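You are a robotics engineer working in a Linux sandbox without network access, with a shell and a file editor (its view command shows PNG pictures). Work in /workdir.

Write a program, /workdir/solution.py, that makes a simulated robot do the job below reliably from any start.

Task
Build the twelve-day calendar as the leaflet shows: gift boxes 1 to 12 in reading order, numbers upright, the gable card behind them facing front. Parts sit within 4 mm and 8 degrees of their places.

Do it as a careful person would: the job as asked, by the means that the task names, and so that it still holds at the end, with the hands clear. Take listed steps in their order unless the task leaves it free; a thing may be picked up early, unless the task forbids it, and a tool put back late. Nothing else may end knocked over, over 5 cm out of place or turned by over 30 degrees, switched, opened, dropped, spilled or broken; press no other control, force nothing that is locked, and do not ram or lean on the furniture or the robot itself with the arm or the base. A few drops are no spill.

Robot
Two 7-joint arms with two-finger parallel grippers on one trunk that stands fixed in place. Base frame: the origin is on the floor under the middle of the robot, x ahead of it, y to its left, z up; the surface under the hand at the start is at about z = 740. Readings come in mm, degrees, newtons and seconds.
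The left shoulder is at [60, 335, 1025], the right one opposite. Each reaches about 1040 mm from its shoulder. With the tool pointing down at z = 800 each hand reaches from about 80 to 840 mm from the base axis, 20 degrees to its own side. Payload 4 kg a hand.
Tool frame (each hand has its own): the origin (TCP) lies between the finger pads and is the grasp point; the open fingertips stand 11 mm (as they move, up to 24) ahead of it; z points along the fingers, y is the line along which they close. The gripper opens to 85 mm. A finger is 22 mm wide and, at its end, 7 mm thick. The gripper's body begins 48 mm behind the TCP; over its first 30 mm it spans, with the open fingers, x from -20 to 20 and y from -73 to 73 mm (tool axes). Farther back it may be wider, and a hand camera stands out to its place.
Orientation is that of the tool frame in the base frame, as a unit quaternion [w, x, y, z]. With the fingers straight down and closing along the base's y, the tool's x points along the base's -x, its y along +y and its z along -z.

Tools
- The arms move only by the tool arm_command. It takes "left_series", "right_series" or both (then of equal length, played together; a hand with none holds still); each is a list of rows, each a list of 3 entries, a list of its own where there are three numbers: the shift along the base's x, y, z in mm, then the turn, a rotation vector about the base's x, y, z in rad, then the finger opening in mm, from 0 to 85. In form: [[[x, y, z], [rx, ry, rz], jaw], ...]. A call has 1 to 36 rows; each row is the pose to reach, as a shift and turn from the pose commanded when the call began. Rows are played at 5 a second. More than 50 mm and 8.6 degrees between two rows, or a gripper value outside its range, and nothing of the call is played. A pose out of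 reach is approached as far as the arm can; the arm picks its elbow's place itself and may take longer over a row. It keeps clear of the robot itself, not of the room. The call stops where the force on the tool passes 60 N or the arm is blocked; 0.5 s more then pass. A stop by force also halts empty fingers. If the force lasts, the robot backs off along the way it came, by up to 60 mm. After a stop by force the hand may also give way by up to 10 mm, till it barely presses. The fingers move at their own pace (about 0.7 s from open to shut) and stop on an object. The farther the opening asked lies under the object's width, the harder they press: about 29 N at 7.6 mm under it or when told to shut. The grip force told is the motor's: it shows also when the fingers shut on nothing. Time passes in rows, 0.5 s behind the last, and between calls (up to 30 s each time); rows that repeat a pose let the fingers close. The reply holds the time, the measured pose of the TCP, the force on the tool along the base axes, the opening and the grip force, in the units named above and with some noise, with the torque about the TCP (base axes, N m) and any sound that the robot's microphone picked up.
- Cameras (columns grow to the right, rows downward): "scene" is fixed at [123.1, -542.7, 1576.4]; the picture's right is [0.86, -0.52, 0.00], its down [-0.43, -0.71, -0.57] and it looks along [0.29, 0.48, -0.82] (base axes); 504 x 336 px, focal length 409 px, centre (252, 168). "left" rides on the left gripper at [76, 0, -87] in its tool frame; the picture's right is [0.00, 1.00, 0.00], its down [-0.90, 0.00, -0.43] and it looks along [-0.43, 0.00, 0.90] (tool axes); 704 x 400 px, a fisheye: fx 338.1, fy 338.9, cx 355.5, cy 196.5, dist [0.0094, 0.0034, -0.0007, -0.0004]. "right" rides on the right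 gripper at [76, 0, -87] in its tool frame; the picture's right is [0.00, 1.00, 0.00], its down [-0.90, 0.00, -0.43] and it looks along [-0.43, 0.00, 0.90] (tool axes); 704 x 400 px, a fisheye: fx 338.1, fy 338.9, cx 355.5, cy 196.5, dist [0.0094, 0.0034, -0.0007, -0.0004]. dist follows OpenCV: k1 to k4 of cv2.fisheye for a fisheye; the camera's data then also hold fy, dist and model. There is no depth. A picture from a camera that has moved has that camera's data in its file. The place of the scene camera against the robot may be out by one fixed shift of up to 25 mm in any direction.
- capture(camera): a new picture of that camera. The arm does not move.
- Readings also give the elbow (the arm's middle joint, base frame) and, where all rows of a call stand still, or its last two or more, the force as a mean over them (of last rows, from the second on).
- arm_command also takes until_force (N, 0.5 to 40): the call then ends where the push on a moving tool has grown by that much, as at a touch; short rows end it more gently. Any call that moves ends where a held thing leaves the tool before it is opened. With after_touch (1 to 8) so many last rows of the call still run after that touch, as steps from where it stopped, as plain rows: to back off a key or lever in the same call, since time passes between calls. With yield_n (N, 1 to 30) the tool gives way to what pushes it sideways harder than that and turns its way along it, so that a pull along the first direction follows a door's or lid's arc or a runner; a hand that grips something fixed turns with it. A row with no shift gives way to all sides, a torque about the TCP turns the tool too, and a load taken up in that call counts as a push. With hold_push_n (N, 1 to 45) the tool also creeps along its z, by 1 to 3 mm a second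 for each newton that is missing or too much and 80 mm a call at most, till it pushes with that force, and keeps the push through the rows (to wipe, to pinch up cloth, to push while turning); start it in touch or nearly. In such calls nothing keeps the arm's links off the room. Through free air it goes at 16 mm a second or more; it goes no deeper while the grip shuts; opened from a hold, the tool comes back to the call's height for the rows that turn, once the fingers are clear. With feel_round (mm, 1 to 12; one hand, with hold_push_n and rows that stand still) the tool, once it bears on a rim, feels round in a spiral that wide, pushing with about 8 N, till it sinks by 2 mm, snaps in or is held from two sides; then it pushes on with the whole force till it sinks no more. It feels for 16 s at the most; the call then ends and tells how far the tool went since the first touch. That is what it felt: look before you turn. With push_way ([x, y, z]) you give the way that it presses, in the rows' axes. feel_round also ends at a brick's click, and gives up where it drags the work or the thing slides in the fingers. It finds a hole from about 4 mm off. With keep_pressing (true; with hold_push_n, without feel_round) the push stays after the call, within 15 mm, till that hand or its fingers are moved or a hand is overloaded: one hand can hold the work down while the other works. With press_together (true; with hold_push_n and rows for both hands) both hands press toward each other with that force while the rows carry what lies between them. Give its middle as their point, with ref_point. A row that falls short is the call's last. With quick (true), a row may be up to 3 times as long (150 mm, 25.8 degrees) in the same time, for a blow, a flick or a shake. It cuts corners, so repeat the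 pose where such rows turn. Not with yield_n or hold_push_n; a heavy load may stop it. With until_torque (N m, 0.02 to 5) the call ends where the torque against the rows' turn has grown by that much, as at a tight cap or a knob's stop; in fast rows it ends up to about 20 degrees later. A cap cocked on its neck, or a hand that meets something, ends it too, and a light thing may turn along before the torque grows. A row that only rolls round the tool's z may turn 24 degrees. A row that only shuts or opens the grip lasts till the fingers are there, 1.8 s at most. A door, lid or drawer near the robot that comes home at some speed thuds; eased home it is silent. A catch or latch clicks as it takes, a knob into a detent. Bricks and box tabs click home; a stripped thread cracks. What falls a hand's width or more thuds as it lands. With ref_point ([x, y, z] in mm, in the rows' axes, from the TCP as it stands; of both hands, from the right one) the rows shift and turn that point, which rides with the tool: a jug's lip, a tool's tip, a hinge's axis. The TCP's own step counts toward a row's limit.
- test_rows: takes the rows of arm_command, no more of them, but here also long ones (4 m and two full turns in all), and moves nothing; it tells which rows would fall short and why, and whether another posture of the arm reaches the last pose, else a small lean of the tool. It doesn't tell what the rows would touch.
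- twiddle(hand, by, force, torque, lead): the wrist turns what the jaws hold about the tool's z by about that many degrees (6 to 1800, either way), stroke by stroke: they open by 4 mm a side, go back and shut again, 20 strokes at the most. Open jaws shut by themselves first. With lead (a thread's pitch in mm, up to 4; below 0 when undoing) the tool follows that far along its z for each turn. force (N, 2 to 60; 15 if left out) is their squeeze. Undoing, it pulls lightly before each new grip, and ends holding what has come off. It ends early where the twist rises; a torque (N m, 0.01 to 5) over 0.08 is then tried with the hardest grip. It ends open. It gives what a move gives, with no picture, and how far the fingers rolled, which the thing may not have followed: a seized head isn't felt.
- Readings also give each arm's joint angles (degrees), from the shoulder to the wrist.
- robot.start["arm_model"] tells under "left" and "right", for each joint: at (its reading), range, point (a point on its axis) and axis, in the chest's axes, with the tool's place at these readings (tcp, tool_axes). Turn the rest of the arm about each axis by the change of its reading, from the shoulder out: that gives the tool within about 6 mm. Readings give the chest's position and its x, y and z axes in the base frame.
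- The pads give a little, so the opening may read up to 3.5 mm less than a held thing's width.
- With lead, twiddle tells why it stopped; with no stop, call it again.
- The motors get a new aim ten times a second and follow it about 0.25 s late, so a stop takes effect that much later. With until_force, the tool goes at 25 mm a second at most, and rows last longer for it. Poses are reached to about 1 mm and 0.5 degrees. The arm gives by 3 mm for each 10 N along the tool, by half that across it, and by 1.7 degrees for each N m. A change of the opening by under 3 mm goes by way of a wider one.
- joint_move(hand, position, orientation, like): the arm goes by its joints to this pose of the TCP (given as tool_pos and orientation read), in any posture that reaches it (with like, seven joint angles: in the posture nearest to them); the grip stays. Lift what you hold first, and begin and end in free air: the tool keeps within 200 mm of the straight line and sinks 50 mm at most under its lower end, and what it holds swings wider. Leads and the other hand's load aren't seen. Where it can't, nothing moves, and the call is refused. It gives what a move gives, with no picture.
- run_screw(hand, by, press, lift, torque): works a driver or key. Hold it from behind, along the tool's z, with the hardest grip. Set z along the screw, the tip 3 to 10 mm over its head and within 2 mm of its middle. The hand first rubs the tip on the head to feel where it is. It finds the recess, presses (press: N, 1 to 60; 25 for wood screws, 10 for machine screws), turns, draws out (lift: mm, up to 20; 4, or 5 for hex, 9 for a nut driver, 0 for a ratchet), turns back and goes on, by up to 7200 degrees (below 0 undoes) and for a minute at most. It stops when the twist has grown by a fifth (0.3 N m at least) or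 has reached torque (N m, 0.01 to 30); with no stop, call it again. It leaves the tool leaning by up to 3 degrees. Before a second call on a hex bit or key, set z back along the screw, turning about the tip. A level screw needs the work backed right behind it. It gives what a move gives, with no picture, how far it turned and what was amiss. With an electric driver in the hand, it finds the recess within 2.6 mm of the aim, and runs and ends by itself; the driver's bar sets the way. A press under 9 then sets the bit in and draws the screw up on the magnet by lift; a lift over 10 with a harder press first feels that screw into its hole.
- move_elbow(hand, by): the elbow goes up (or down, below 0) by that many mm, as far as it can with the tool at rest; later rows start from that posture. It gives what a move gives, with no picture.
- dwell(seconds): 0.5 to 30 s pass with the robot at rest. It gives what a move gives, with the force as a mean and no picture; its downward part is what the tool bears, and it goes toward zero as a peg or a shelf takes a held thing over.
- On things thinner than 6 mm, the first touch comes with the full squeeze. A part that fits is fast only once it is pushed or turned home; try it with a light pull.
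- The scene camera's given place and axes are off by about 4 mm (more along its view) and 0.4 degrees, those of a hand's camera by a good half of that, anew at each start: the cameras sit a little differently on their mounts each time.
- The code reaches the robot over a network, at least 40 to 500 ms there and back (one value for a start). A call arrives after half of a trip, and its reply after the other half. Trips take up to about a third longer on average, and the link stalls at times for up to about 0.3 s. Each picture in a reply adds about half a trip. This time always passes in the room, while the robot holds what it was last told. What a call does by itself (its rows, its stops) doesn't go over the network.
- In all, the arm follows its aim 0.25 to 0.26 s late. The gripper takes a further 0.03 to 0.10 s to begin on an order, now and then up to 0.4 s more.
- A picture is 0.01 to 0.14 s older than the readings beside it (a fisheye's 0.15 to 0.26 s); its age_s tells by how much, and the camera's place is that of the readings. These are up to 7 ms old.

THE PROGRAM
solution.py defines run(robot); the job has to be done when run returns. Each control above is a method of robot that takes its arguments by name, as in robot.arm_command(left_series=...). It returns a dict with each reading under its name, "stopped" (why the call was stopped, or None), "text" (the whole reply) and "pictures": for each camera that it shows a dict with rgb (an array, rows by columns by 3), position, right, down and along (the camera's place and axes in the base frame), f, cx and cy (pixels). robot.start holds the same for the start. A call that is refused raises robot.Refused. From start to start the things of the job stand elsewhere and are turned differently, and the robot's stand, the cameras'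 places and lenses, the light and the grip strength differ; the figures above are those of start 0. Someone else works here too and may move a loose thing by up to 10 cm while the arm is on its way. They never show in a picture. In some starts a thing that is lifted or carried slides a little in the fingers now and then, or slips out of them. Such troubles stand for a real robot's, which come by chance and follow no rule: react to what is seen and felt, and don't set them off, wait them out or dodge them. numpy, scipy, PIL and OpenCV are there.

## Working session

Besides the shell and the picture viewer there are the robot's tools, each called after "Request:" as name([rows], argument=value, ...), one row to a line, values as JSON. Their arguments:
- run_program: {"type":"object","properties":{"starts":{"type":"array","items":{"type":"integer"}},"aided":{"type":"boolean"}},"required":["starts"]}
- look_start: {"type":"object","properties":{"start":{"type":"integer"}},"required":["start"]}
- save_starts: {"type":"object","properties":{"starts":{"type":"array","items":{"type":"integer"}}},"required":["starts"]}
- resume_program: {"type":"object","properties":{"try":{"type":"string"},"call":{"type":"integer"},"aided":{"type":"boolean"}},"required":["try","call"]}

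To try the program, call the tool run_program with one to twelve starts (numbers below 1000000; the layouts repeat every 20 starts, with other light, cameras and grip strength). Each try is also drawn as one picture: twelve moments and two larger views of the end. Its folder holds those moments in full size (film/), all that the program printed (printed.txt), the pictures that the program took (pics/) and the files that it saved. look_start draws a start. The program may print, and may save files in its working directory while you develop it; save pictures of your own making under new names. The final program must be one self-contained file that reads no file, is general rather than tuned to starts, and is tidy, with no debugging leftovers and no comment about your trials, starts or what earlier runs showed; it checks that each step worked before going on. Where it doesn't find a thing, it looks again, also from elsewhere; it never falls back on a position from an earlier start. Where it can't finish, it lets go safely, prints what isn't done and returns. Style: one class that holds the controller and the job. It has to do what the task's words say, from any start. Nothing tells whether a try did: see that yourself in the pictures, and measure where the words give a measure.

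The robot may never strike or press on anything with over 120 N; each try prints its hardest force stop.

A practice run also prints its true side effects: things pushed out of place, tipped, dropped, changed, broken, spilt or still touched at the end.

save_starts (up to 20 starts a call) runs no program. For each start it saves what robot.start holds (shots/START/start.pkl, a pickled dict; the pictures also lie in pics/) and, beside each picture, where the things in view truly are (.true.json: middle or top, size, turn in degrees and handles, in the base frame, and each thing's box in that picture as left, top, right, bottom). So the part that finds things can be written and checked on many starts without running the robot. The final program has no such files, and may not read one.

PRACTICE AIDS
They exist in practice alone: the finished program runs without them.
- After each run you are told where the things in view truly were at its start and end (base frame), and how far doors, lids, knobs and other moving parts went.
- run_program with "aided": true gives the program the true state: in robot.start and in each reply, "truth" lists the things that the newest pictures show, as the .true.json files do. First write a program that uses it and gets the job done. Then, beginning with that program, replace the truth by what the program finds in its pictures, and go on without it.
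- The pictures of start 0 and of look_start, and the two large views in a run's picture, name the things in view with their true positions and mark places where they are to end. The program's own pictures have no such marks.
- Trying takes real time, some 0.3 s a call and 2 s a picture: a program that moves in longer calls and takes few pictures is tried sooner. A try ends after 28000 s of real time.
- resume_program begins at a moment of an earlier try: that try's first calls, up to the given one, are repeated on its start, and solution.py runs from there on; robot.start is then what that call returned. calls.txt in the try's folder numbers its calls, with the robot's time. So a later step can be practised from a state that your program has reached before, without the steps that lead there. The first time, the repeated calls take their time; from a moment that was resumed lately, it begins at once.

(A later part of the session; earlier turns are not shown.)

View /workdir/view/m_scene0.png

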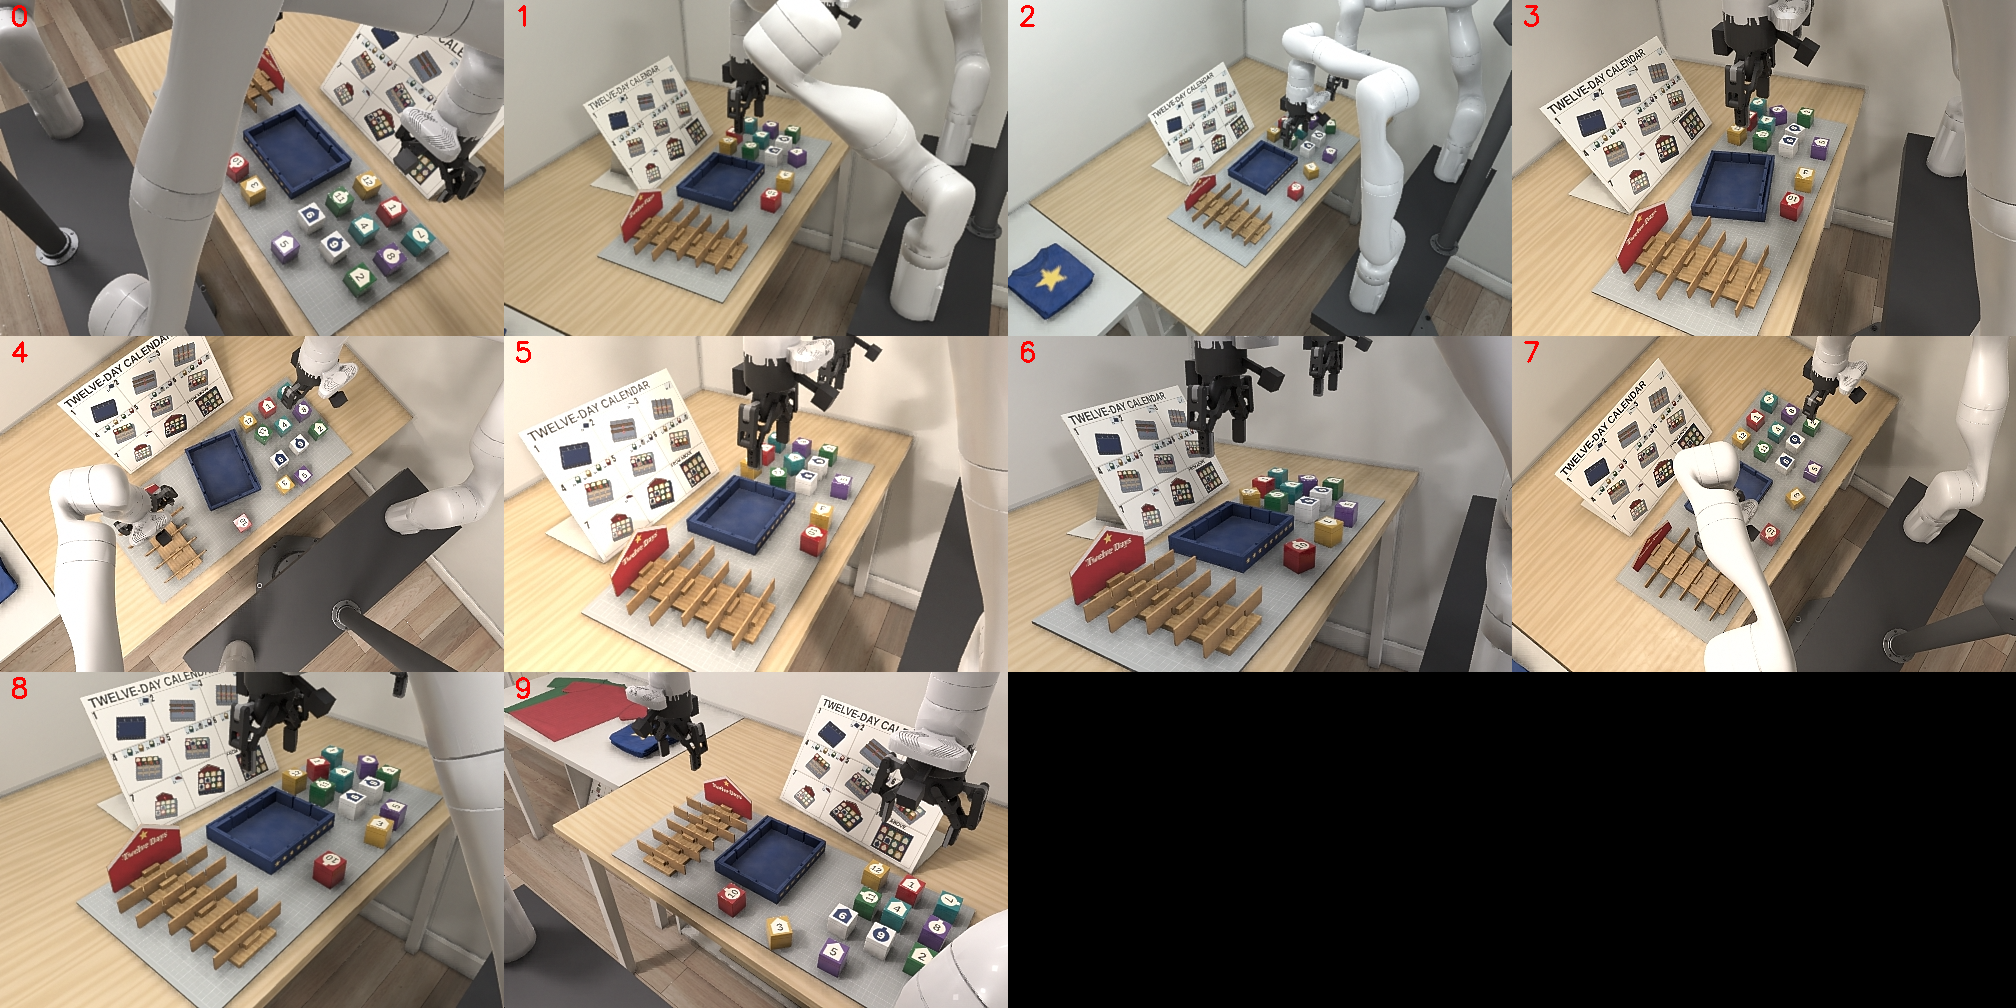

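View /workdir/view/m_right0.png

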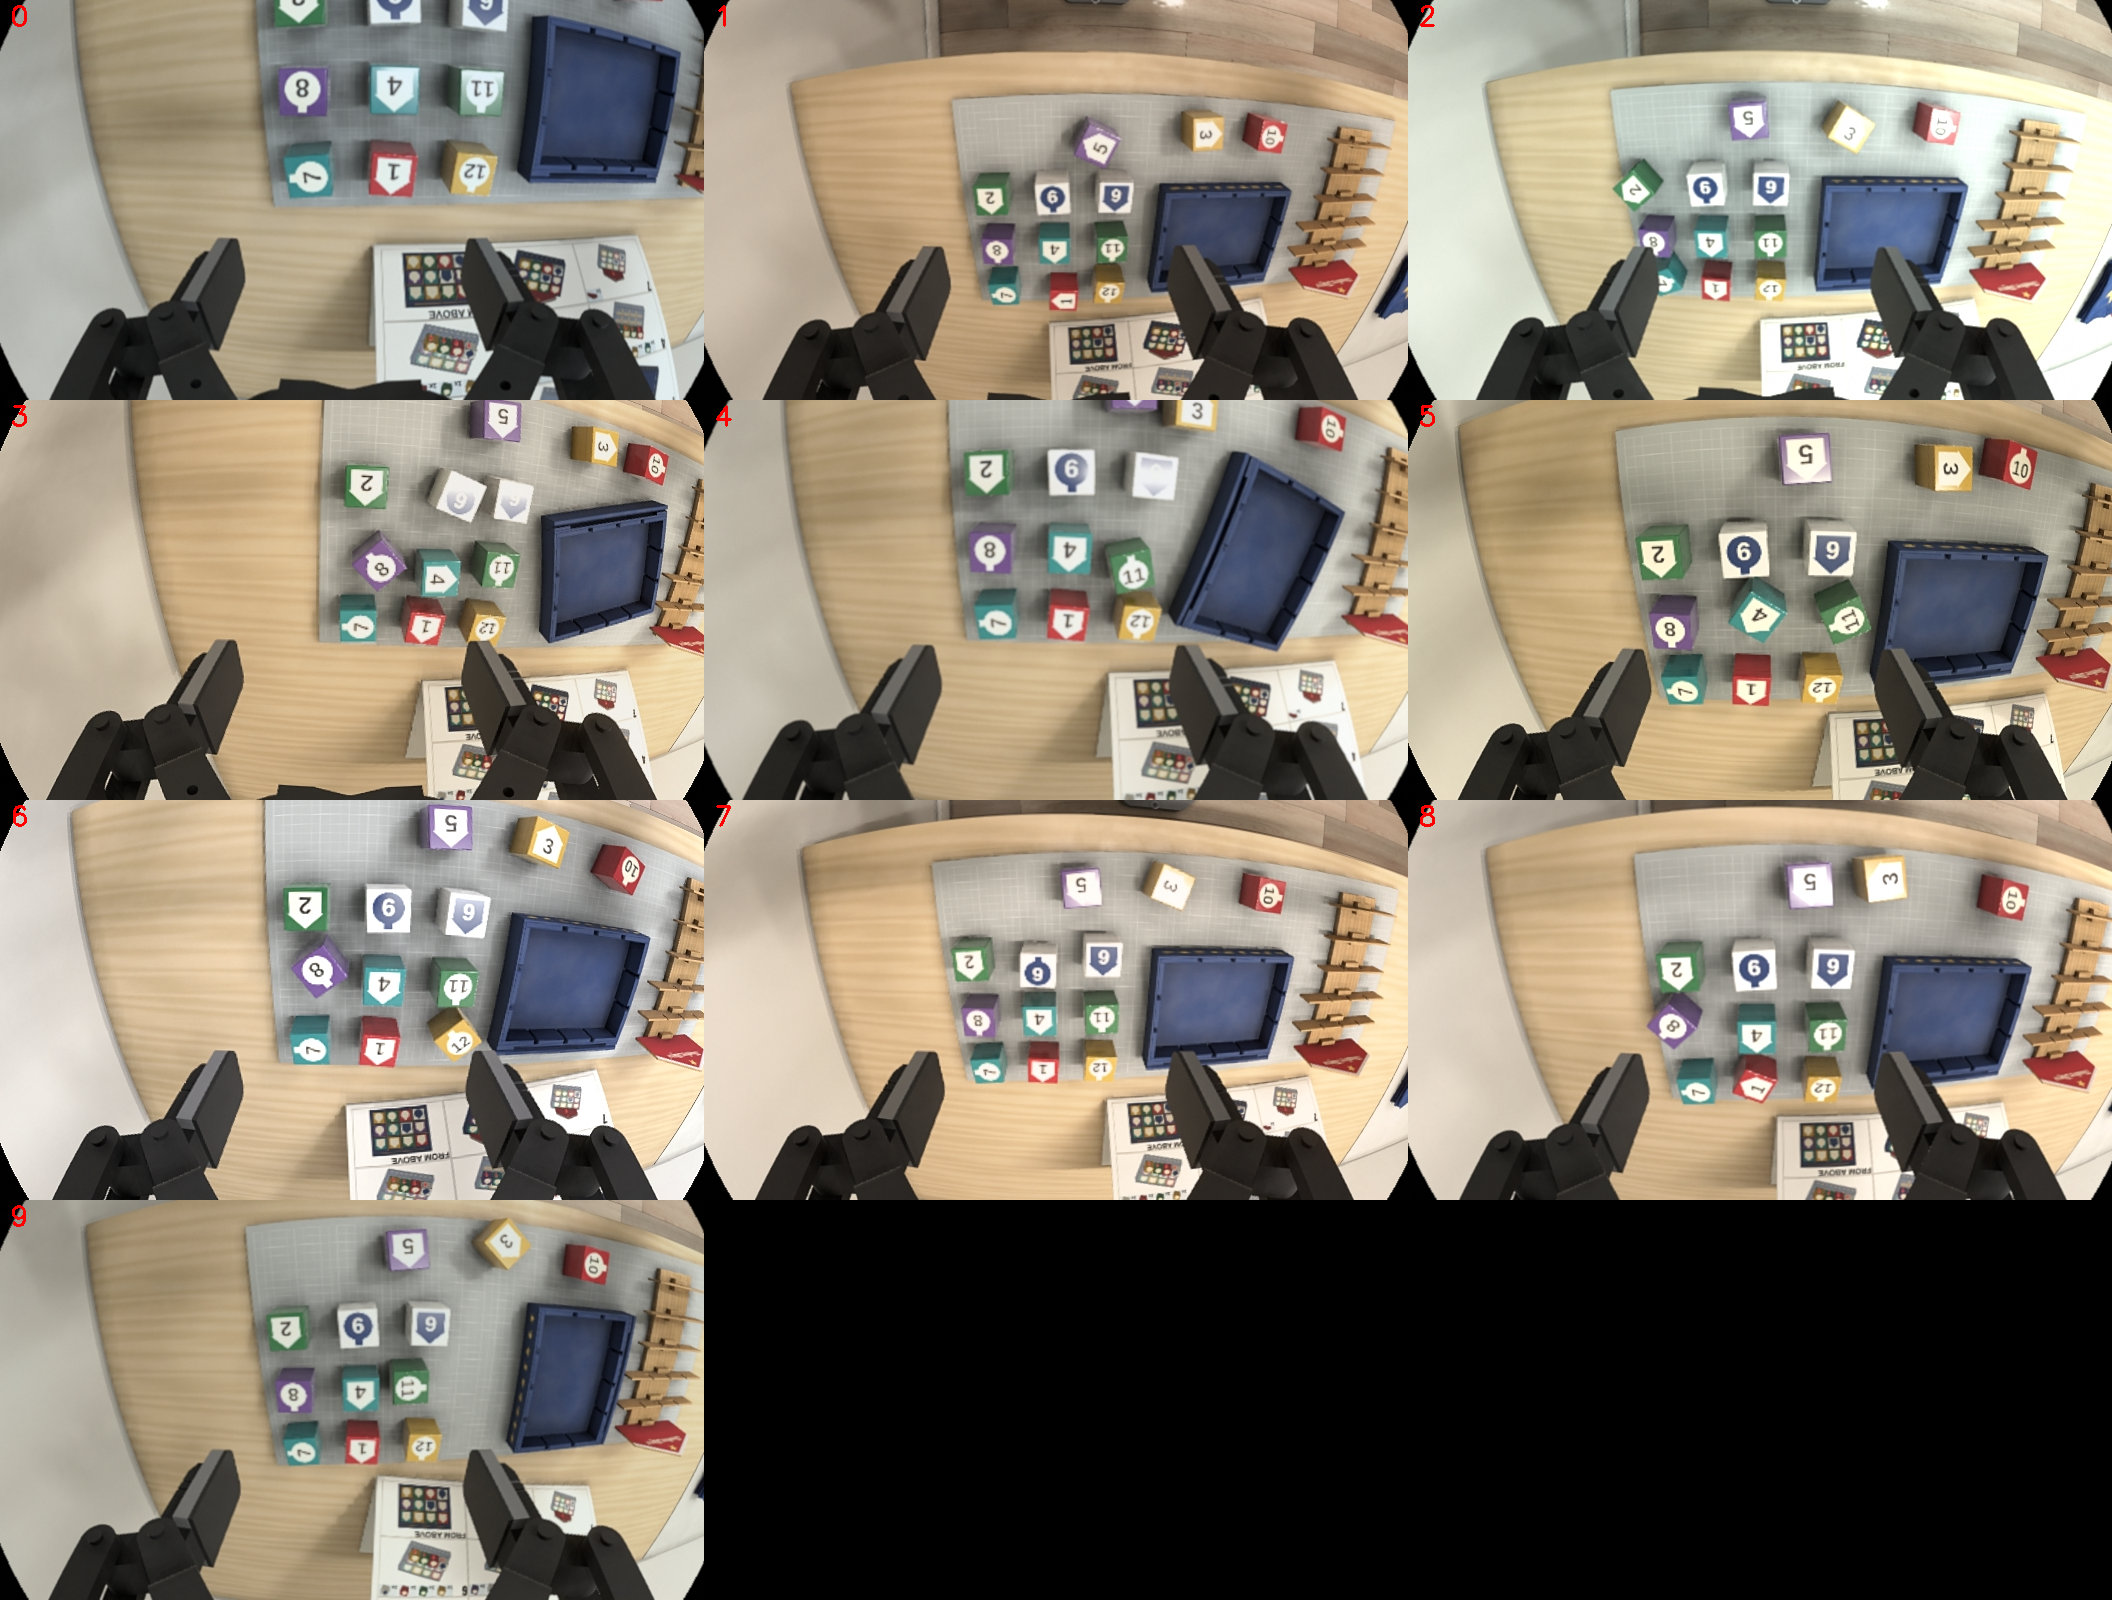

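```bash
cd /workdir; mkdir -p dev; cat > dev/base.py <<'EOF'
import numpy as np, cv2, pickle
from scipy.spatial.transform import Rotation as Rot
DOWN = np.diag([-1.0, 1.0, -1.0])
def rz(d): return Rot.from_euler('z', d, degrees=True).as_matrix()
def ry(d): return Rot.from_euler('y', d, degrees=True).as_matrix()
def rx(d): return Rot.from_euler('x', d, degrees=True).as_matrix()
class B:
    def __init__(s, robot):
        s.r = robot; s.last = robot.start; s.jaw = {'left': 85., 'right': 85.}; s.n = 0
    def pose(s, h):
        q = s.last[h + '_orientation']
        return np.array(s.last[h + '_tool_pos'], float), Rot.from_quat([q[1], q[2], q[3], q[0]]).as_matrix()
    def move(s, h, p, R=None, jaw=None, step=45., **kw):
        if jaw is not None: s.jaw[h] = jaw
        while True:
            p0, R0 = s.pose(h)
            if R is None: R = R0
            d = np.array(p, float) - p0; w = Rot.from_matrix(R @ R0.T).as_rotvec()
            n = int(max(1, np.ceil(np.linalg.norm(d) / step), np.ceil(np.degrees(np.linalg.norm(w)) / 8)))
            m = min(n, 35)
            rows = [[(d * k / n).tolist(), (w * k / n).tolist(), float(s.jaw[h])] for k in range(1, m + 1)]
            rows.append(rows[-1])
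            s.last = s.r.arm_command(**{h + '_series': rows}, **kw)
            if m == n or s.last['stopped']: break
        if s.last['stopped']: print('stopped', s.last['stopped'])
        return s.last
    def snap(s, h, name):
        rep = s.r.capture(camera=h)
        pickle.dump(dict(rep=rep, last={k: v for k, v in s.last.items() if k != 'pictures'}), open(name + '.pkl', 'wb'))
        cv2.imwrite(name + '.png', rep['pictures'][h]['rgb'][:, :, ::-1])
        return rep
    def cam_at(s, h, target, dist, R):
        along = R @ np.array([-0.43, 0, 0.90])
        c = np.array(target) - dist * along
        s.move(h, c - R @ np.array([76., 0, -87]), R)
EOF
cat dev/base.py > solution.py; cat >> solution.py <<'EOF'
def run(robot):
    b = B(robot)
    print([m for m in dir(robot) if not m.startswith('_')])
    print(robot.start.get('truth'))
    r = b.move('left', [500, 250, 1020])
    print(r['text']); print(r.keys(), r['pictures'].keys())
    R = ry(-35) @ DOWN
    b.cam_at('right', [740, -60, 860], 300, R); r = b.snap('right', 'leaf0'); print(r['text'], r.keys())
    for i, (y, x, z) in enumerate([(40, 770, 930), (-60, 770, 930), (-160, 770, 930), (40, 740, 880), (-60, 740, 880), (-160, 740, 880), (40, 710, 830), (-60, 710, 830), (-160, 710, 830)]):
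        b.cam_at('right', [x, y, z], 200, R); b.snap('right', 'leaf%d' % (i + 1))
    b.move('right', [520, -60, 950], DOWN)
    b.move('right', [560, -60, 860], DOWN); b.snap('right', 'fr0')
    b.move('right', [540, -60, 830], ry(25) @ DOWN); b.snap('right', 'fr1')
    b.move('right', [520, -300, 1000], DOWN)
    b.move('left', [520, 195, 930], DOWN); b.snap('left', 'rack0')
    b.move('left', [420, 195, 850], DOWN); b.snap('left', 'rack1')
    b.move('left', [420, 195, 850], ry(-25) @ DOWN); b.snap('left', 'rack2')
EOF
```

```text
(no output)
```

Request:
run_program(starts=[0], aided=true)

```text
start 0: the program ran to its end; ended at 37 s after 33 calls; force stops 0; side effects: none; picture: runs/003_start0/film.png
truly, at the start (base frame, mm): calendar frame middle [521.0, -61.0, 764.0], turned -89.0 degrees; long divider middle [500.0, 194.0, 773.0], turned -89.0 degrees; long divider middle [550.0, 195.0, 773.0], turned -89.0 degrees; short divider middle [350.0, 191.0, 773.0], turned -89.0 degrees; short divider middle [400.0, 192.0, 773.0], turned -89.0 degrees; short divider middle [450.0, 193.0, 773.0], turned -89.0 degrees; gable card middle [600.0, 195.0, 812.0], turned -89.0 degrees; gift box middle [599.0, -315.0, 769.0], turned -94.0 degrees; gift box middle [440.0, -397.0, 769.0], turned -89.0 degrees; gift box middle [367.0, -113.0, 769.0], turned 91.0 degrees; gift box middle [519.0, -316.0, 769.0], turned -90.0 degrees; gift box middle [353.0, -264.0, 769.0], turned -85.0 degrees; gift box middle [438.0, -237.0, 769.0], turned -91.0 degrees; gift box middle [600.0, -395.0, 769.0], turned -176.0 degrees; gift box middle [520.0, -396.0, 769.0], turned -92.0 degrees; gift box middle [439.0, -317.0, 769.0], turned -87.0 degrees
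truly, at the end (base frame, mm): calendar frame middle [521.0, -61.0, 764.0], turned -89.0 degrees; long divider middle [500.0, 194.0, 773.0], turned -89.0 degrees; long divider middle [550.0, 195.0, 773.0], turned -89.0 degrees; short divider middle [350.0, 191.0, 773.0], turned -89.0 degrees; short divider middle [400.0, 192.0, 773.0], turned -89.0 degrees; short divider middle [450.0, 193.0, 773.0], turned -89.0 degrees; gable card middle [600.0, 195.0, 812.0], turned -89.0 degrees; gift box middle [599.0, -315.0, 769.0], turned -94.0 degrees; gift box middle [440.0, -397.0, 769.0], turned -89.0 degrees; gift box middle [367.0, -113.0, 769.0], turned 91.0 degrees; gift box middle [519.0, -316.0, 769.0], turned -90.0 degrees; gift box middle [353.0, -264.0, 769.0], turned -85.0 degrees; gift box middle [438.0, -237.0, 769.0], turned -91.0 degrees; gift box middle [600.0, -395.0, 769.0], turned -176.0 degrees; gift box middle [520.0, -396.0, 769.0], turned -92.0 degrees; gift box middle [439.0, -317.0, 769.0], turned -87.0 degrees
: [43.0, 43.0, 46.0], 'yaw': -94.0, 'tilt': 0, 'foot_top_z': [746.0, 792.0]}, {'name': 'gift box', 'centre': [440.0, -397.0, 769.0], 'size': [43.0, 43.0, 46.0], 'yaw': -89.0, 'tilt': 0, 'foot_top_z': [746.0, 792.0]}, {'name': 'gift box', 'centre': [367.0, -113.0, 769.0], 'size': [43.0, 43.0, 46.0], 'yaw': 91.0, 'tilt': 0, 'foot_top_z': [746.0, 792.0]}, {'name': 'gift box', 'centre': [519.0, -316.0, 769.0], 'size': [43.0, 43.0, 46.0], 'yaw': -90.0, 'tilt': 0, 'foot_top_z': [746.0, 792.0]}, {'name': 'gift box', 'centre': [353.0, -264.0, 769.0], 'size': [43.0, 43.0, 46.0], 'yaw': -85.0, 'tilt': 0, 'foot_top_z': [746.0, 792.0]}, {'name': 'gift box', 'centre': [438.0, -237.0, 769.0], 'size': [43.0, 43.0, 46.0], 'yaw': -91.0, 'tilt': 0, 'foot_top_z':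 [746.0, 792.0]}, {'name': 'gift box', 'centre': [600.0, -395.0, 769.0], 'size': [43.0, 43.0, 46.0], 'yaw': -176.0, 'tilt': 0, 'foot_top_z': [746.0, 792.0]}, {'name': 'gift box', 'centre': [520.0, -396.0, 769.0], 'size': [43.0, 43.0, 46.0], 'yaw': -92.0, 'tilt': 0, 'foot_top_z': [746.0, 792.0]}, {'name': 'gift box', 'centre': [439.0, -317.0, 769.0], 'size': [43.0, 43.0, 46.0], 'yaw': -87.0, 'tilt': 0, 'foot_top_z': [746.0, 792.0]}]
clock: 1.4
left_tool_pos: [499.4, 249.4, 1019.6]
left_orientation: [0.001, 0.0, 1.0, -0.001]
left_contact_force: [-0.4, -0.1, -0.6]
left_torque: [-0.03, -0.01, 0.01]
left_grip_width: 85.2
left_grip_force: 0.1
left_joint angles: [-15.7, 25.0, -39.1, 85.5, 16.0, 75.0, 155.1]
left_elbow: [224.8, 382.7, 1408.1]
right_tool_pos: [554.5, -351.0, 994.3]
right_orientation: [0.0, -0.001, 1.0, 0.0]
right_contact_force: [-0.9, -0.6, -0.8]
right_torque: [-0.02, 0.01, -0.04]
right_grip_width: 85.3
right_grip_force: 0.0
right_joint angles: [27.7, 33.7, 52.0, 81.1, -26.6, 78.0, -154.9]
right_elbow: [275.0, -225.6, 1370.4]
left joints allow a turn about the tool's z of: [60.0, -360.0]
chest position: [-0.2, 0.0, 1024.9]
chest axes: [[1.0, 0.0001, 0.0], [-0.0001, 1.0, 0.0], [0.0, 0.0, 1.0]]
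dict_keys(['stopped', 'text', 'clock', 'left_tool_pos', 'left_orientation', 'left_contact_force', 'left_torque', 'left_grip_width', 'left_grip_force', 'left_joint angles', 'left_elbow', 'right_tool_pos', 'right_orientation', 'right_contact_force', 'right_torque', 'right_grip_width', 'right_grip_force', 'right_joint angles', 'right_elbow', "left joints allow a turn about the tool's z of", 'chest position', 'chest axes', 'truth', 'pictures']) dict_keys([])
taken dict_keys(['stopped', 'text', 'taken', 'truth', 'pictures'])
```

```bash
cd /workdir; ls runs/003_start0 runs/003_start0/*/ | head -80; python3 -c "
import cv2, numpy as np
ims=[cv2.rotate(cv2.imread(f'runs/003_start0/leaf{i}.png'),cv2.ROTATE_180) for i in range(1,10)]
cv2.imwrite('view/a.png',np.vstack([np.hstack(ims[i:i+3]) for i in range(0,9,3)]))
ims=[cv2.rotate(cv2.imread(f'runs/003_start0/{n}.png'),cv2.ROTATE_180) for n in ['leaf0','fr0','fr1','rack0','rack1','rack2']]
cv2.imwrite('view/b.png',np.vstack([np.hstack(ims[i:i+2]) for i in range(0,6,2)]))
"
```

```text
runs/003_start0:
calls.txt
film
film.png
fr0.pkl
fr0.png
fr1.pkl
fr1.png
leaf0.pkl
leaf0.png
leaf1.pkl
leaf1.png
leaf2.pkl
leaf2.png
leaf3.pkl
leaf3.png
leaf4.pkl
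leaf4.png
leaf5.pkl
leaf5.png
leaf6.pkl
leaf6.png
leaf7.pkl
leaf7.png
leaf8.pkl
leaf8.png
leaf9.pkl
leaf9.png
pics
printed.txt
rack0.pkl
rack0.png
rack1.pkl
rack1.png
rack2.pkl
rack2.png
solution.py

runs/003_start0/film/:
00_0s.png
01_6s.png
02_6s.png
03_12s.png
04_18s.png
05_18s.png
06_24s.png
07_24s.png
08_30s.png
09_36s.png
10_36s.png
11_37s.png

runs/003_start0/pics/:
000_left.json
000_left.png
000_right.json
000_right.png
000_scene.json
000_scene.png
003_right.json
003_right.png
006_right.json
006_right.png
008_right.json
008_right.png
010_right.json
010_right.png
013_right.json
013_right.png
015_right.json
015_right.png
017_right.json
017_right.png
020_right.json
020_right.png
022_right.json
022_right.png
024_right.json
024_right.png
028_right.json
```

View /workdir/view/a.png

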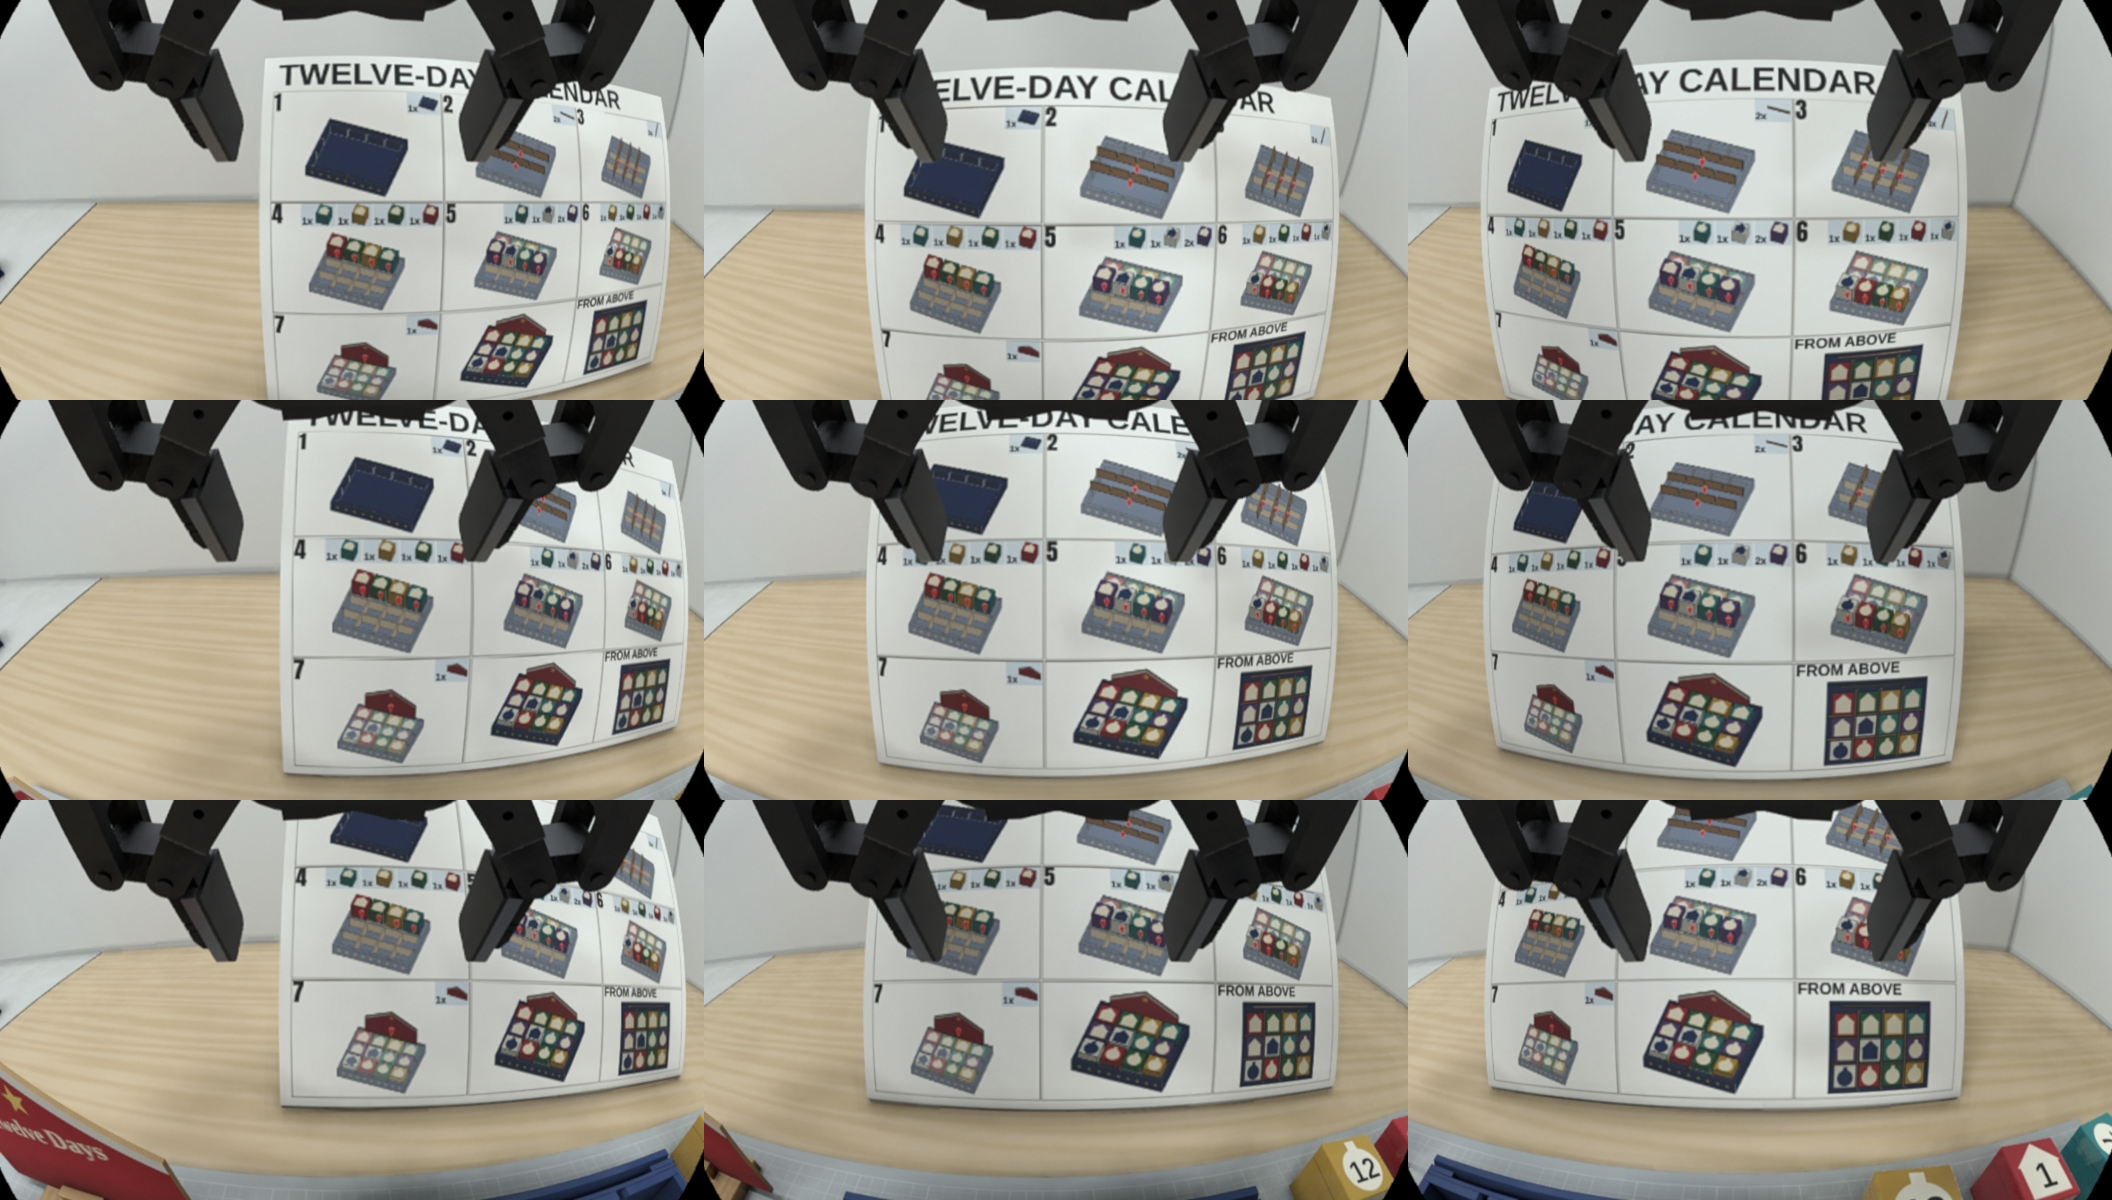

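View /workdir/view/b.png

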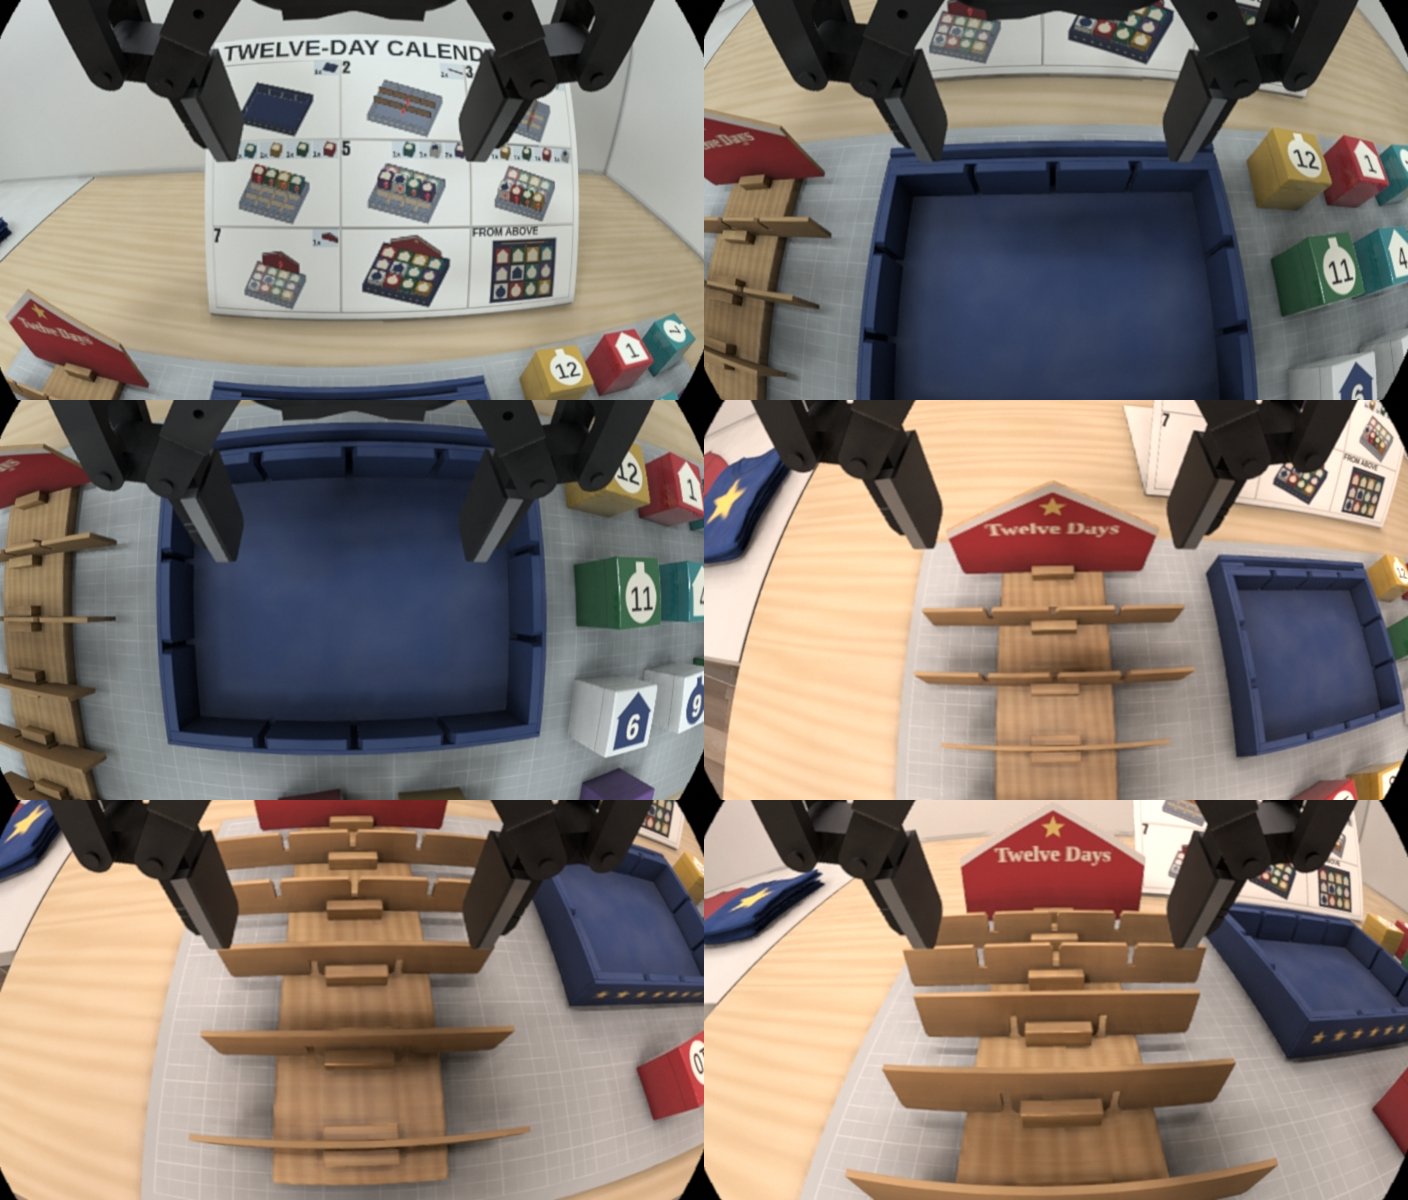

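View /workdir/runs/003_start0/film.png

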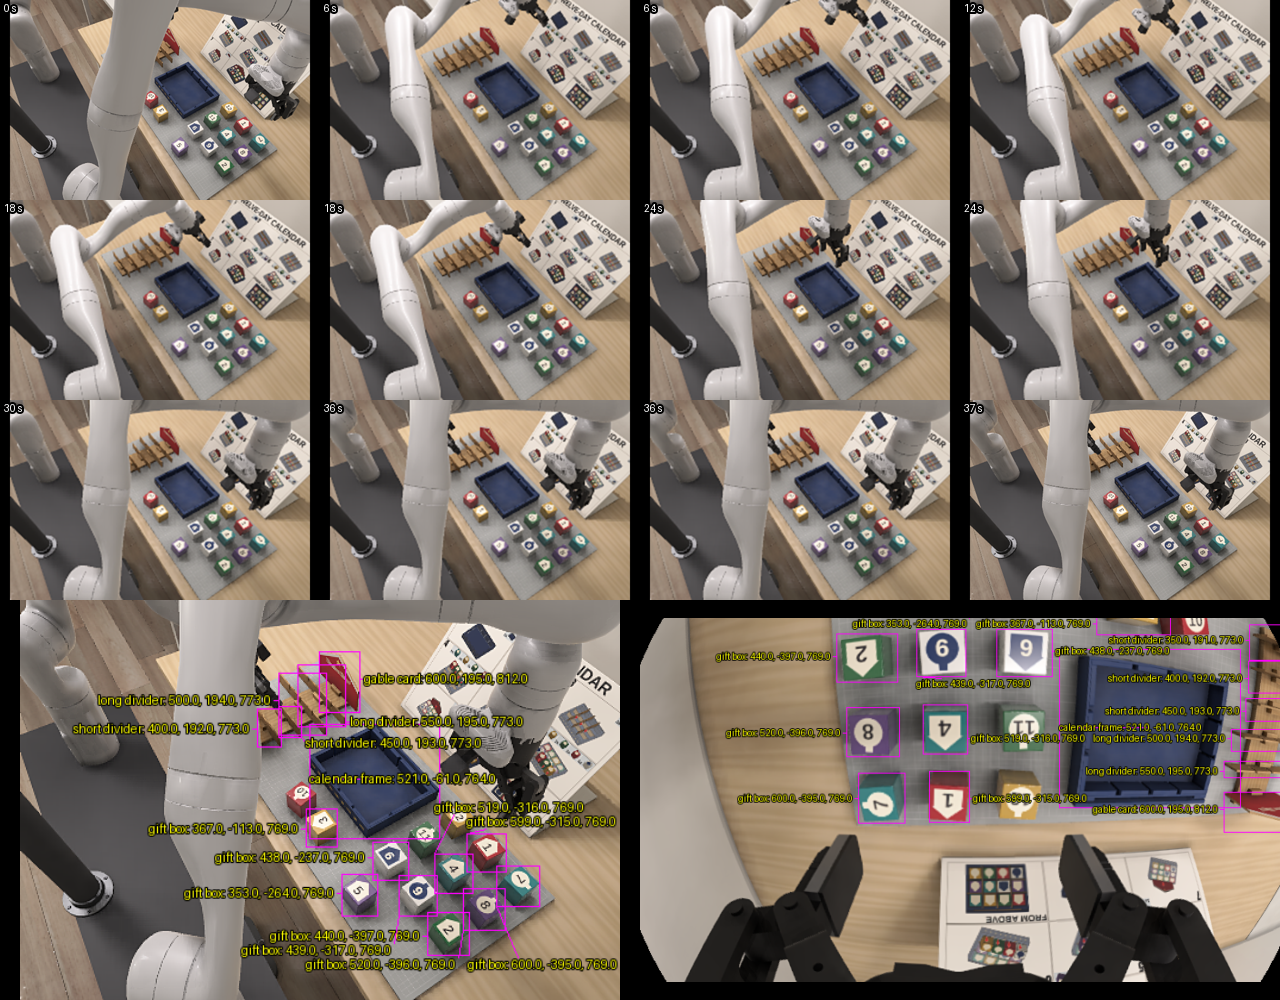

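```bash
cd /workdir; cat dev/base.py > solution.py; cat >> solution.py <<'EOF'
def run(robot):
    b = B(robot)
    b.move('left', [500, 300, 1020])
    def view(h, name, cam, yaw, tilt):
        R = rz(yaw) @ ry(tilt) @ DOWN
        r = b.move(h, np.array(cam) - R @ np.array([76., 0, -87]), R)
        b.last = robot.dwell(seconds=0.5)
        b.snap(h, name)
        print(name, b.last[h + '_joint angles'], r.get(h + " joints allow a turn about the tool's z of"), b.last[h+'_tool_pos'])
    b.move('right', [560, -60, 1000])
    view('right', 'f0', [521, -61, 1000], 0, 25)
    view('right', 'f1', [521, -61, 930], 0, 25)
    view('right', 'f2', [590, -61, 880], 0, 10)
    view('right', 'f3', [590, -10, 880], 0, 10)
    view('right', 'f4', [600, -140, 880], 0, 10)
    view('right', 'f5', [450, -61, 890], 0, 10)
    view('right', 'f6', [540, -61, 880], 0, -5)
    view('right', 'f7', [521, -61, 960], 0, 10)
    view('right', 'f8', [521, -61, 960], 45, 10)
    view('right', 'f9', [521, -61, 960], 90, 10)
    view('right', 'f10', [521, 35, 880], 90, 10)
    view('right', 'f11', [546, -30, 880], 90, 0)
    view('right', 'f12', [521, -61, 960], 0, 10)
    view('right', 'f13', [521, -61, 960], -45, 10)
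    view('right', 'f14', [521, -61, 960], -90, 10)
    view('right', 'f15', [521, 40, 900], -90, 0)
    view('right', 'f16', [521, -100, 1000], 0, 0)
    view('right', 'b0', [480, -316, 1000], 0, 15)
    view('right', 'b1', [480, -316, 900], 0, 10)
    view('right', 'b2', [400, -316, 1000], 0, 0)
    b.move('right', [520, -300, 1000], DOWN)
    view('left', 'r0', [450, 195, 1020], 0, 15)
    view('left', 'r1', [450, 195, 1020], 90, 15)
    view('left', 'r2', [500, 120, 900], 90, 0)
    view('left', 'r3', [400, 120, 900], 90, 0)
    view('left', 'r4', [450, 195, 1020], 0, 15)
    view('left', 'r5', [450, 195, 1020], -90, 15)
    view('left', 'r6', [500, 270, 900], -90, 0)
    view('left', 'r7', [600, 270, 980], -90, 0)
    view('left', 'r8', [430, 195, 950], 0, 0)
    view('left', 'r9', [420, 195, 860], 0, -30)
    view('left', 'r10', [270, 191, 850], 0, -20)
    b.move('left', [500, 300, 1020], DOWN)
EOF
```

```text
(no output)
```

Request:
run_program(starts=[0])

```text
start 0: the program ran to its end; ended at 110 s after 97 calls; force stops 0; side effects: none; picture: runs/004_start0/film.png
truly, at the start (base frame, mm): calendar frame middle [521.0, -61.0, 764.0], turned -89.0 degrees; long divider middle [500.0, 194.0, 773.0], turned -89.0 degrees; long divider middle [550.0, 195.0, 773.0], turned -89.0 degrees; short divider middle [350.0, 191.0, 773.0], turned -89.0 degrees; short divider middle [400.0, 192.0, 773.0], turned -89.0 degrees; short divider middle [450.0, 193.0, 773.0], turned -89.0 degrees; gable card middle [600.0, 195.0, 812.0], turned -89.0 degrees; gift box middle [599.0, -315.0, 769.0], turned -94.0 degrees; gift box middle [440.0, -397.0, 769.0], turned -89.0 degrees; gift box middle [367.0, -113.0, 769.0], turned 91.0 degrees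; gift box middle [519.0, -316.0, 769.0], turned -90.0 degrees; gift box middle [353.0, -264.0, 769.0], turned -85.0 degrees; gift box middle [438.0, -237.0, 769.0], turned -91.0 degrees; gift box middle [600.0, -395.0, 769.0], turned -176.0 degrees; gift box middle [520.0, -396.0, 769.0], turned -92.0 degrees; gift box middle [439.0, -317.0, 769.0], turned -87.0 degrees
truly, at the end (base frame, mm): calendar frame middle [424.0, -11.0, 764.0], turned -90.0 degrees; long divider middle [505.0, 195.0, 773.0], turned -86.0 degrees; long divider middle [555.0, 197.0, 773.0], turned -87.0 degrees; short divider middle [355.0, 188.0, 773.0], turned -87.0 degrees; short divider middle [405.0, 190.0, 773.0], turned -87.0 degrees; short divider middle [455.0, 192.0, 773.0], turned -87.0 degrees; gable card middle [605.0, 199.0, 812.0], turned -87.0 degrees; gift box middle [599.0, -315.0, 769.0], turned -94.0 degrees; gift box middle [440.0, -397.0, 769.0], turned -89.0 degrees; gift box middle [299.0, -95.0, 767.0], turned 89.0 degrees; gift box middle [545.0, -301.0, 769.0], turned -87.0 degrees; gift box middle [353.0, -264.0, 769.0], turned -85.0 degrees; gift box middle [437.0, -237.0, 769.0], turned -91.0 degrees; gift box middle [600.0, -395.0, 769.0], turned -176.0 degrees; gift box middle [520.0, -396.0, 769.0], turned -92.0 degrees; gift box middle [439.0, -317.0, 769.0], turned -87.0 degrees
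, 80.6, 93.5, 48.4, -84.2, 117.4, -175.3] [0.0, -350.0] [575.2, -63.7, 835.7]
f3 [44.7, 80.6, 93.3, 47.6, -84.3, 117.2, -175.8] [0.0, -350.0] [577.1, -62.5, 834.7]
f4 [37.0, 81.1, 83.1, 46.9, -77.0, 100.7, -170.1] [0.0, -350.0] [657.1, -138.9, 778.8]
f5 [61.8, 77.8, 86.4, 79.2, -74.4, 98.3, -162.9] [10.0, -360.0] [512.1, -61.0, 789.7]
f6 [57.8, 79.0, 89.6, 71.6, -80.6, 88.2, -165.9] [10.0, -360.0] [622.9, -60.8, 801.2]
f7 [51.2, 73.6, 87.4, 58.8, -73.4, 106.1, -171.5] [0.0, -360.0] [579.7, -61.8, 860.2]
f8 [57.4, 73.9, 86.7, 54.8, -67.9, 103.6, -136.3] [40.0, -330.0] [564.6, -18.7, 860.4]
f9 [70.2, 71.6, 86.7, 68.6, -61.3, 93.9, -90.7] [90.0, -330.0] [520.6, -1.1, 861.4]
f10 [67.9, 79.3, 82.1, 51.1, -68.1, 94.3, -106.8] [70.0, -320.0] [520.4, 96.3, 789.5]
f11 [67.2, 75.3, 79.5, 68.5, -72.4, 85.3, -91.2] [80.0, -330.0] [544.1, 48.7, 787.9]
f12 [50.3, 73.5, 85.9, 57.4, -72.1, 106.0, -172.0] [0.0, -360.0] [581.6, -65.2, 857.9]
f13 [50.3, 82.1, 105.2, 61.3, -89.3, 117.3, -175.1] [0.0, -350.0] [578.2, -73.0, 857.8]
f14 [50.4, 82.1, 105.1, 62.0, -89.2, 117.3, -175.5] [0.0, -350.0] [577.1, -74.9, 857.8]
f15 [50.6, 82.1, 105.2, 62.5, -89.0, 117.3, -175.2] [0.0, -350.0] [575.5, -75.2, 858.1]
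f16 [54.3, 73.1, 101.1, 68.7, -77.9, 105.8, -162.7] [10.0, -350.0] [598.2, -100.2, 912.9]
b0 [36.9, 64.1, 84.4, 79.7, -53.4, 100.7, -137.5] [40.0, -360.0] [529.1, -316.2, 895.6]
b1 [38.0, 70.7, 80.2, 87.9, -63.0, 88.5, -133.7] [40.0, -360.0] [541.9, -315.6, 800.7]
b2 [51.1, 56.2, 94.8, 105.9, -56.1, 85.2, -125.5] [60.0, -360.0] [474.1, -316.2, 912.0]
r0 [-5.0, 43.2, -35.9, 78.1, 17.5, 79.5, 148.6] [60.0, -360.0] [502.2, 195.2, 914.6]
r1 [-16.2, 22.6, -21.9, 108.6, -8.9, 49.6, 91.9] [160.0, -330.0] [449.8, 246.7, 917.4]
r2 [11.9, 37.7, -7.7, 101.6, 7.1, 41.2, 66.4] [160.0, -300.0] [500.1, 194.2, 812.8]
r3 [14.9, 29.6, -8.2, 120.2, 7.8, 30.8, 61.4] [170.0, -310.0] [398.8, 198.2, 812.0]
r4 [-5.9, 43.3, -37.6, 78.0, 18.2, 79.9, 148.0] [60.0, -360.0] [501.7, 195.3, 917.4]
r5 [-3.8, 74.7, -103.2, 91.5, 73.1, 117.4, 175.3] [0.0, -360.0] [451.2, 144.9, 916.0]
r6 [-6.1, 78.7, -106.1, 94.2, 76.5, 117.6, 175.2] [0.0, -360.0] [457.2, 153.1, 898.3]
r7 [-6.1, 78.7, -106.1, 94.0, 76.5, 117.6, 175.4] [0.0, -360.0] [458.0, 153.2, 898.4]
r8 [-23.4, 69.9, -90.5, 96.8, 70.2, 88.0, 107.0] [70.0, -360.0] [506.1, 195.0, 862.2]
r9 [-22.6, 66.9, -80.0, 124.0, 106.2, 75.8, 73.6] [110.0, -260.0] [529.3, 194.6, 822.6]
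r10 [-13.4, 66.2, -82.6, 141.4, 96.8, 79.4, 50.9] [120.0, -220.0] [370.7, 189.7, 793.4]
```

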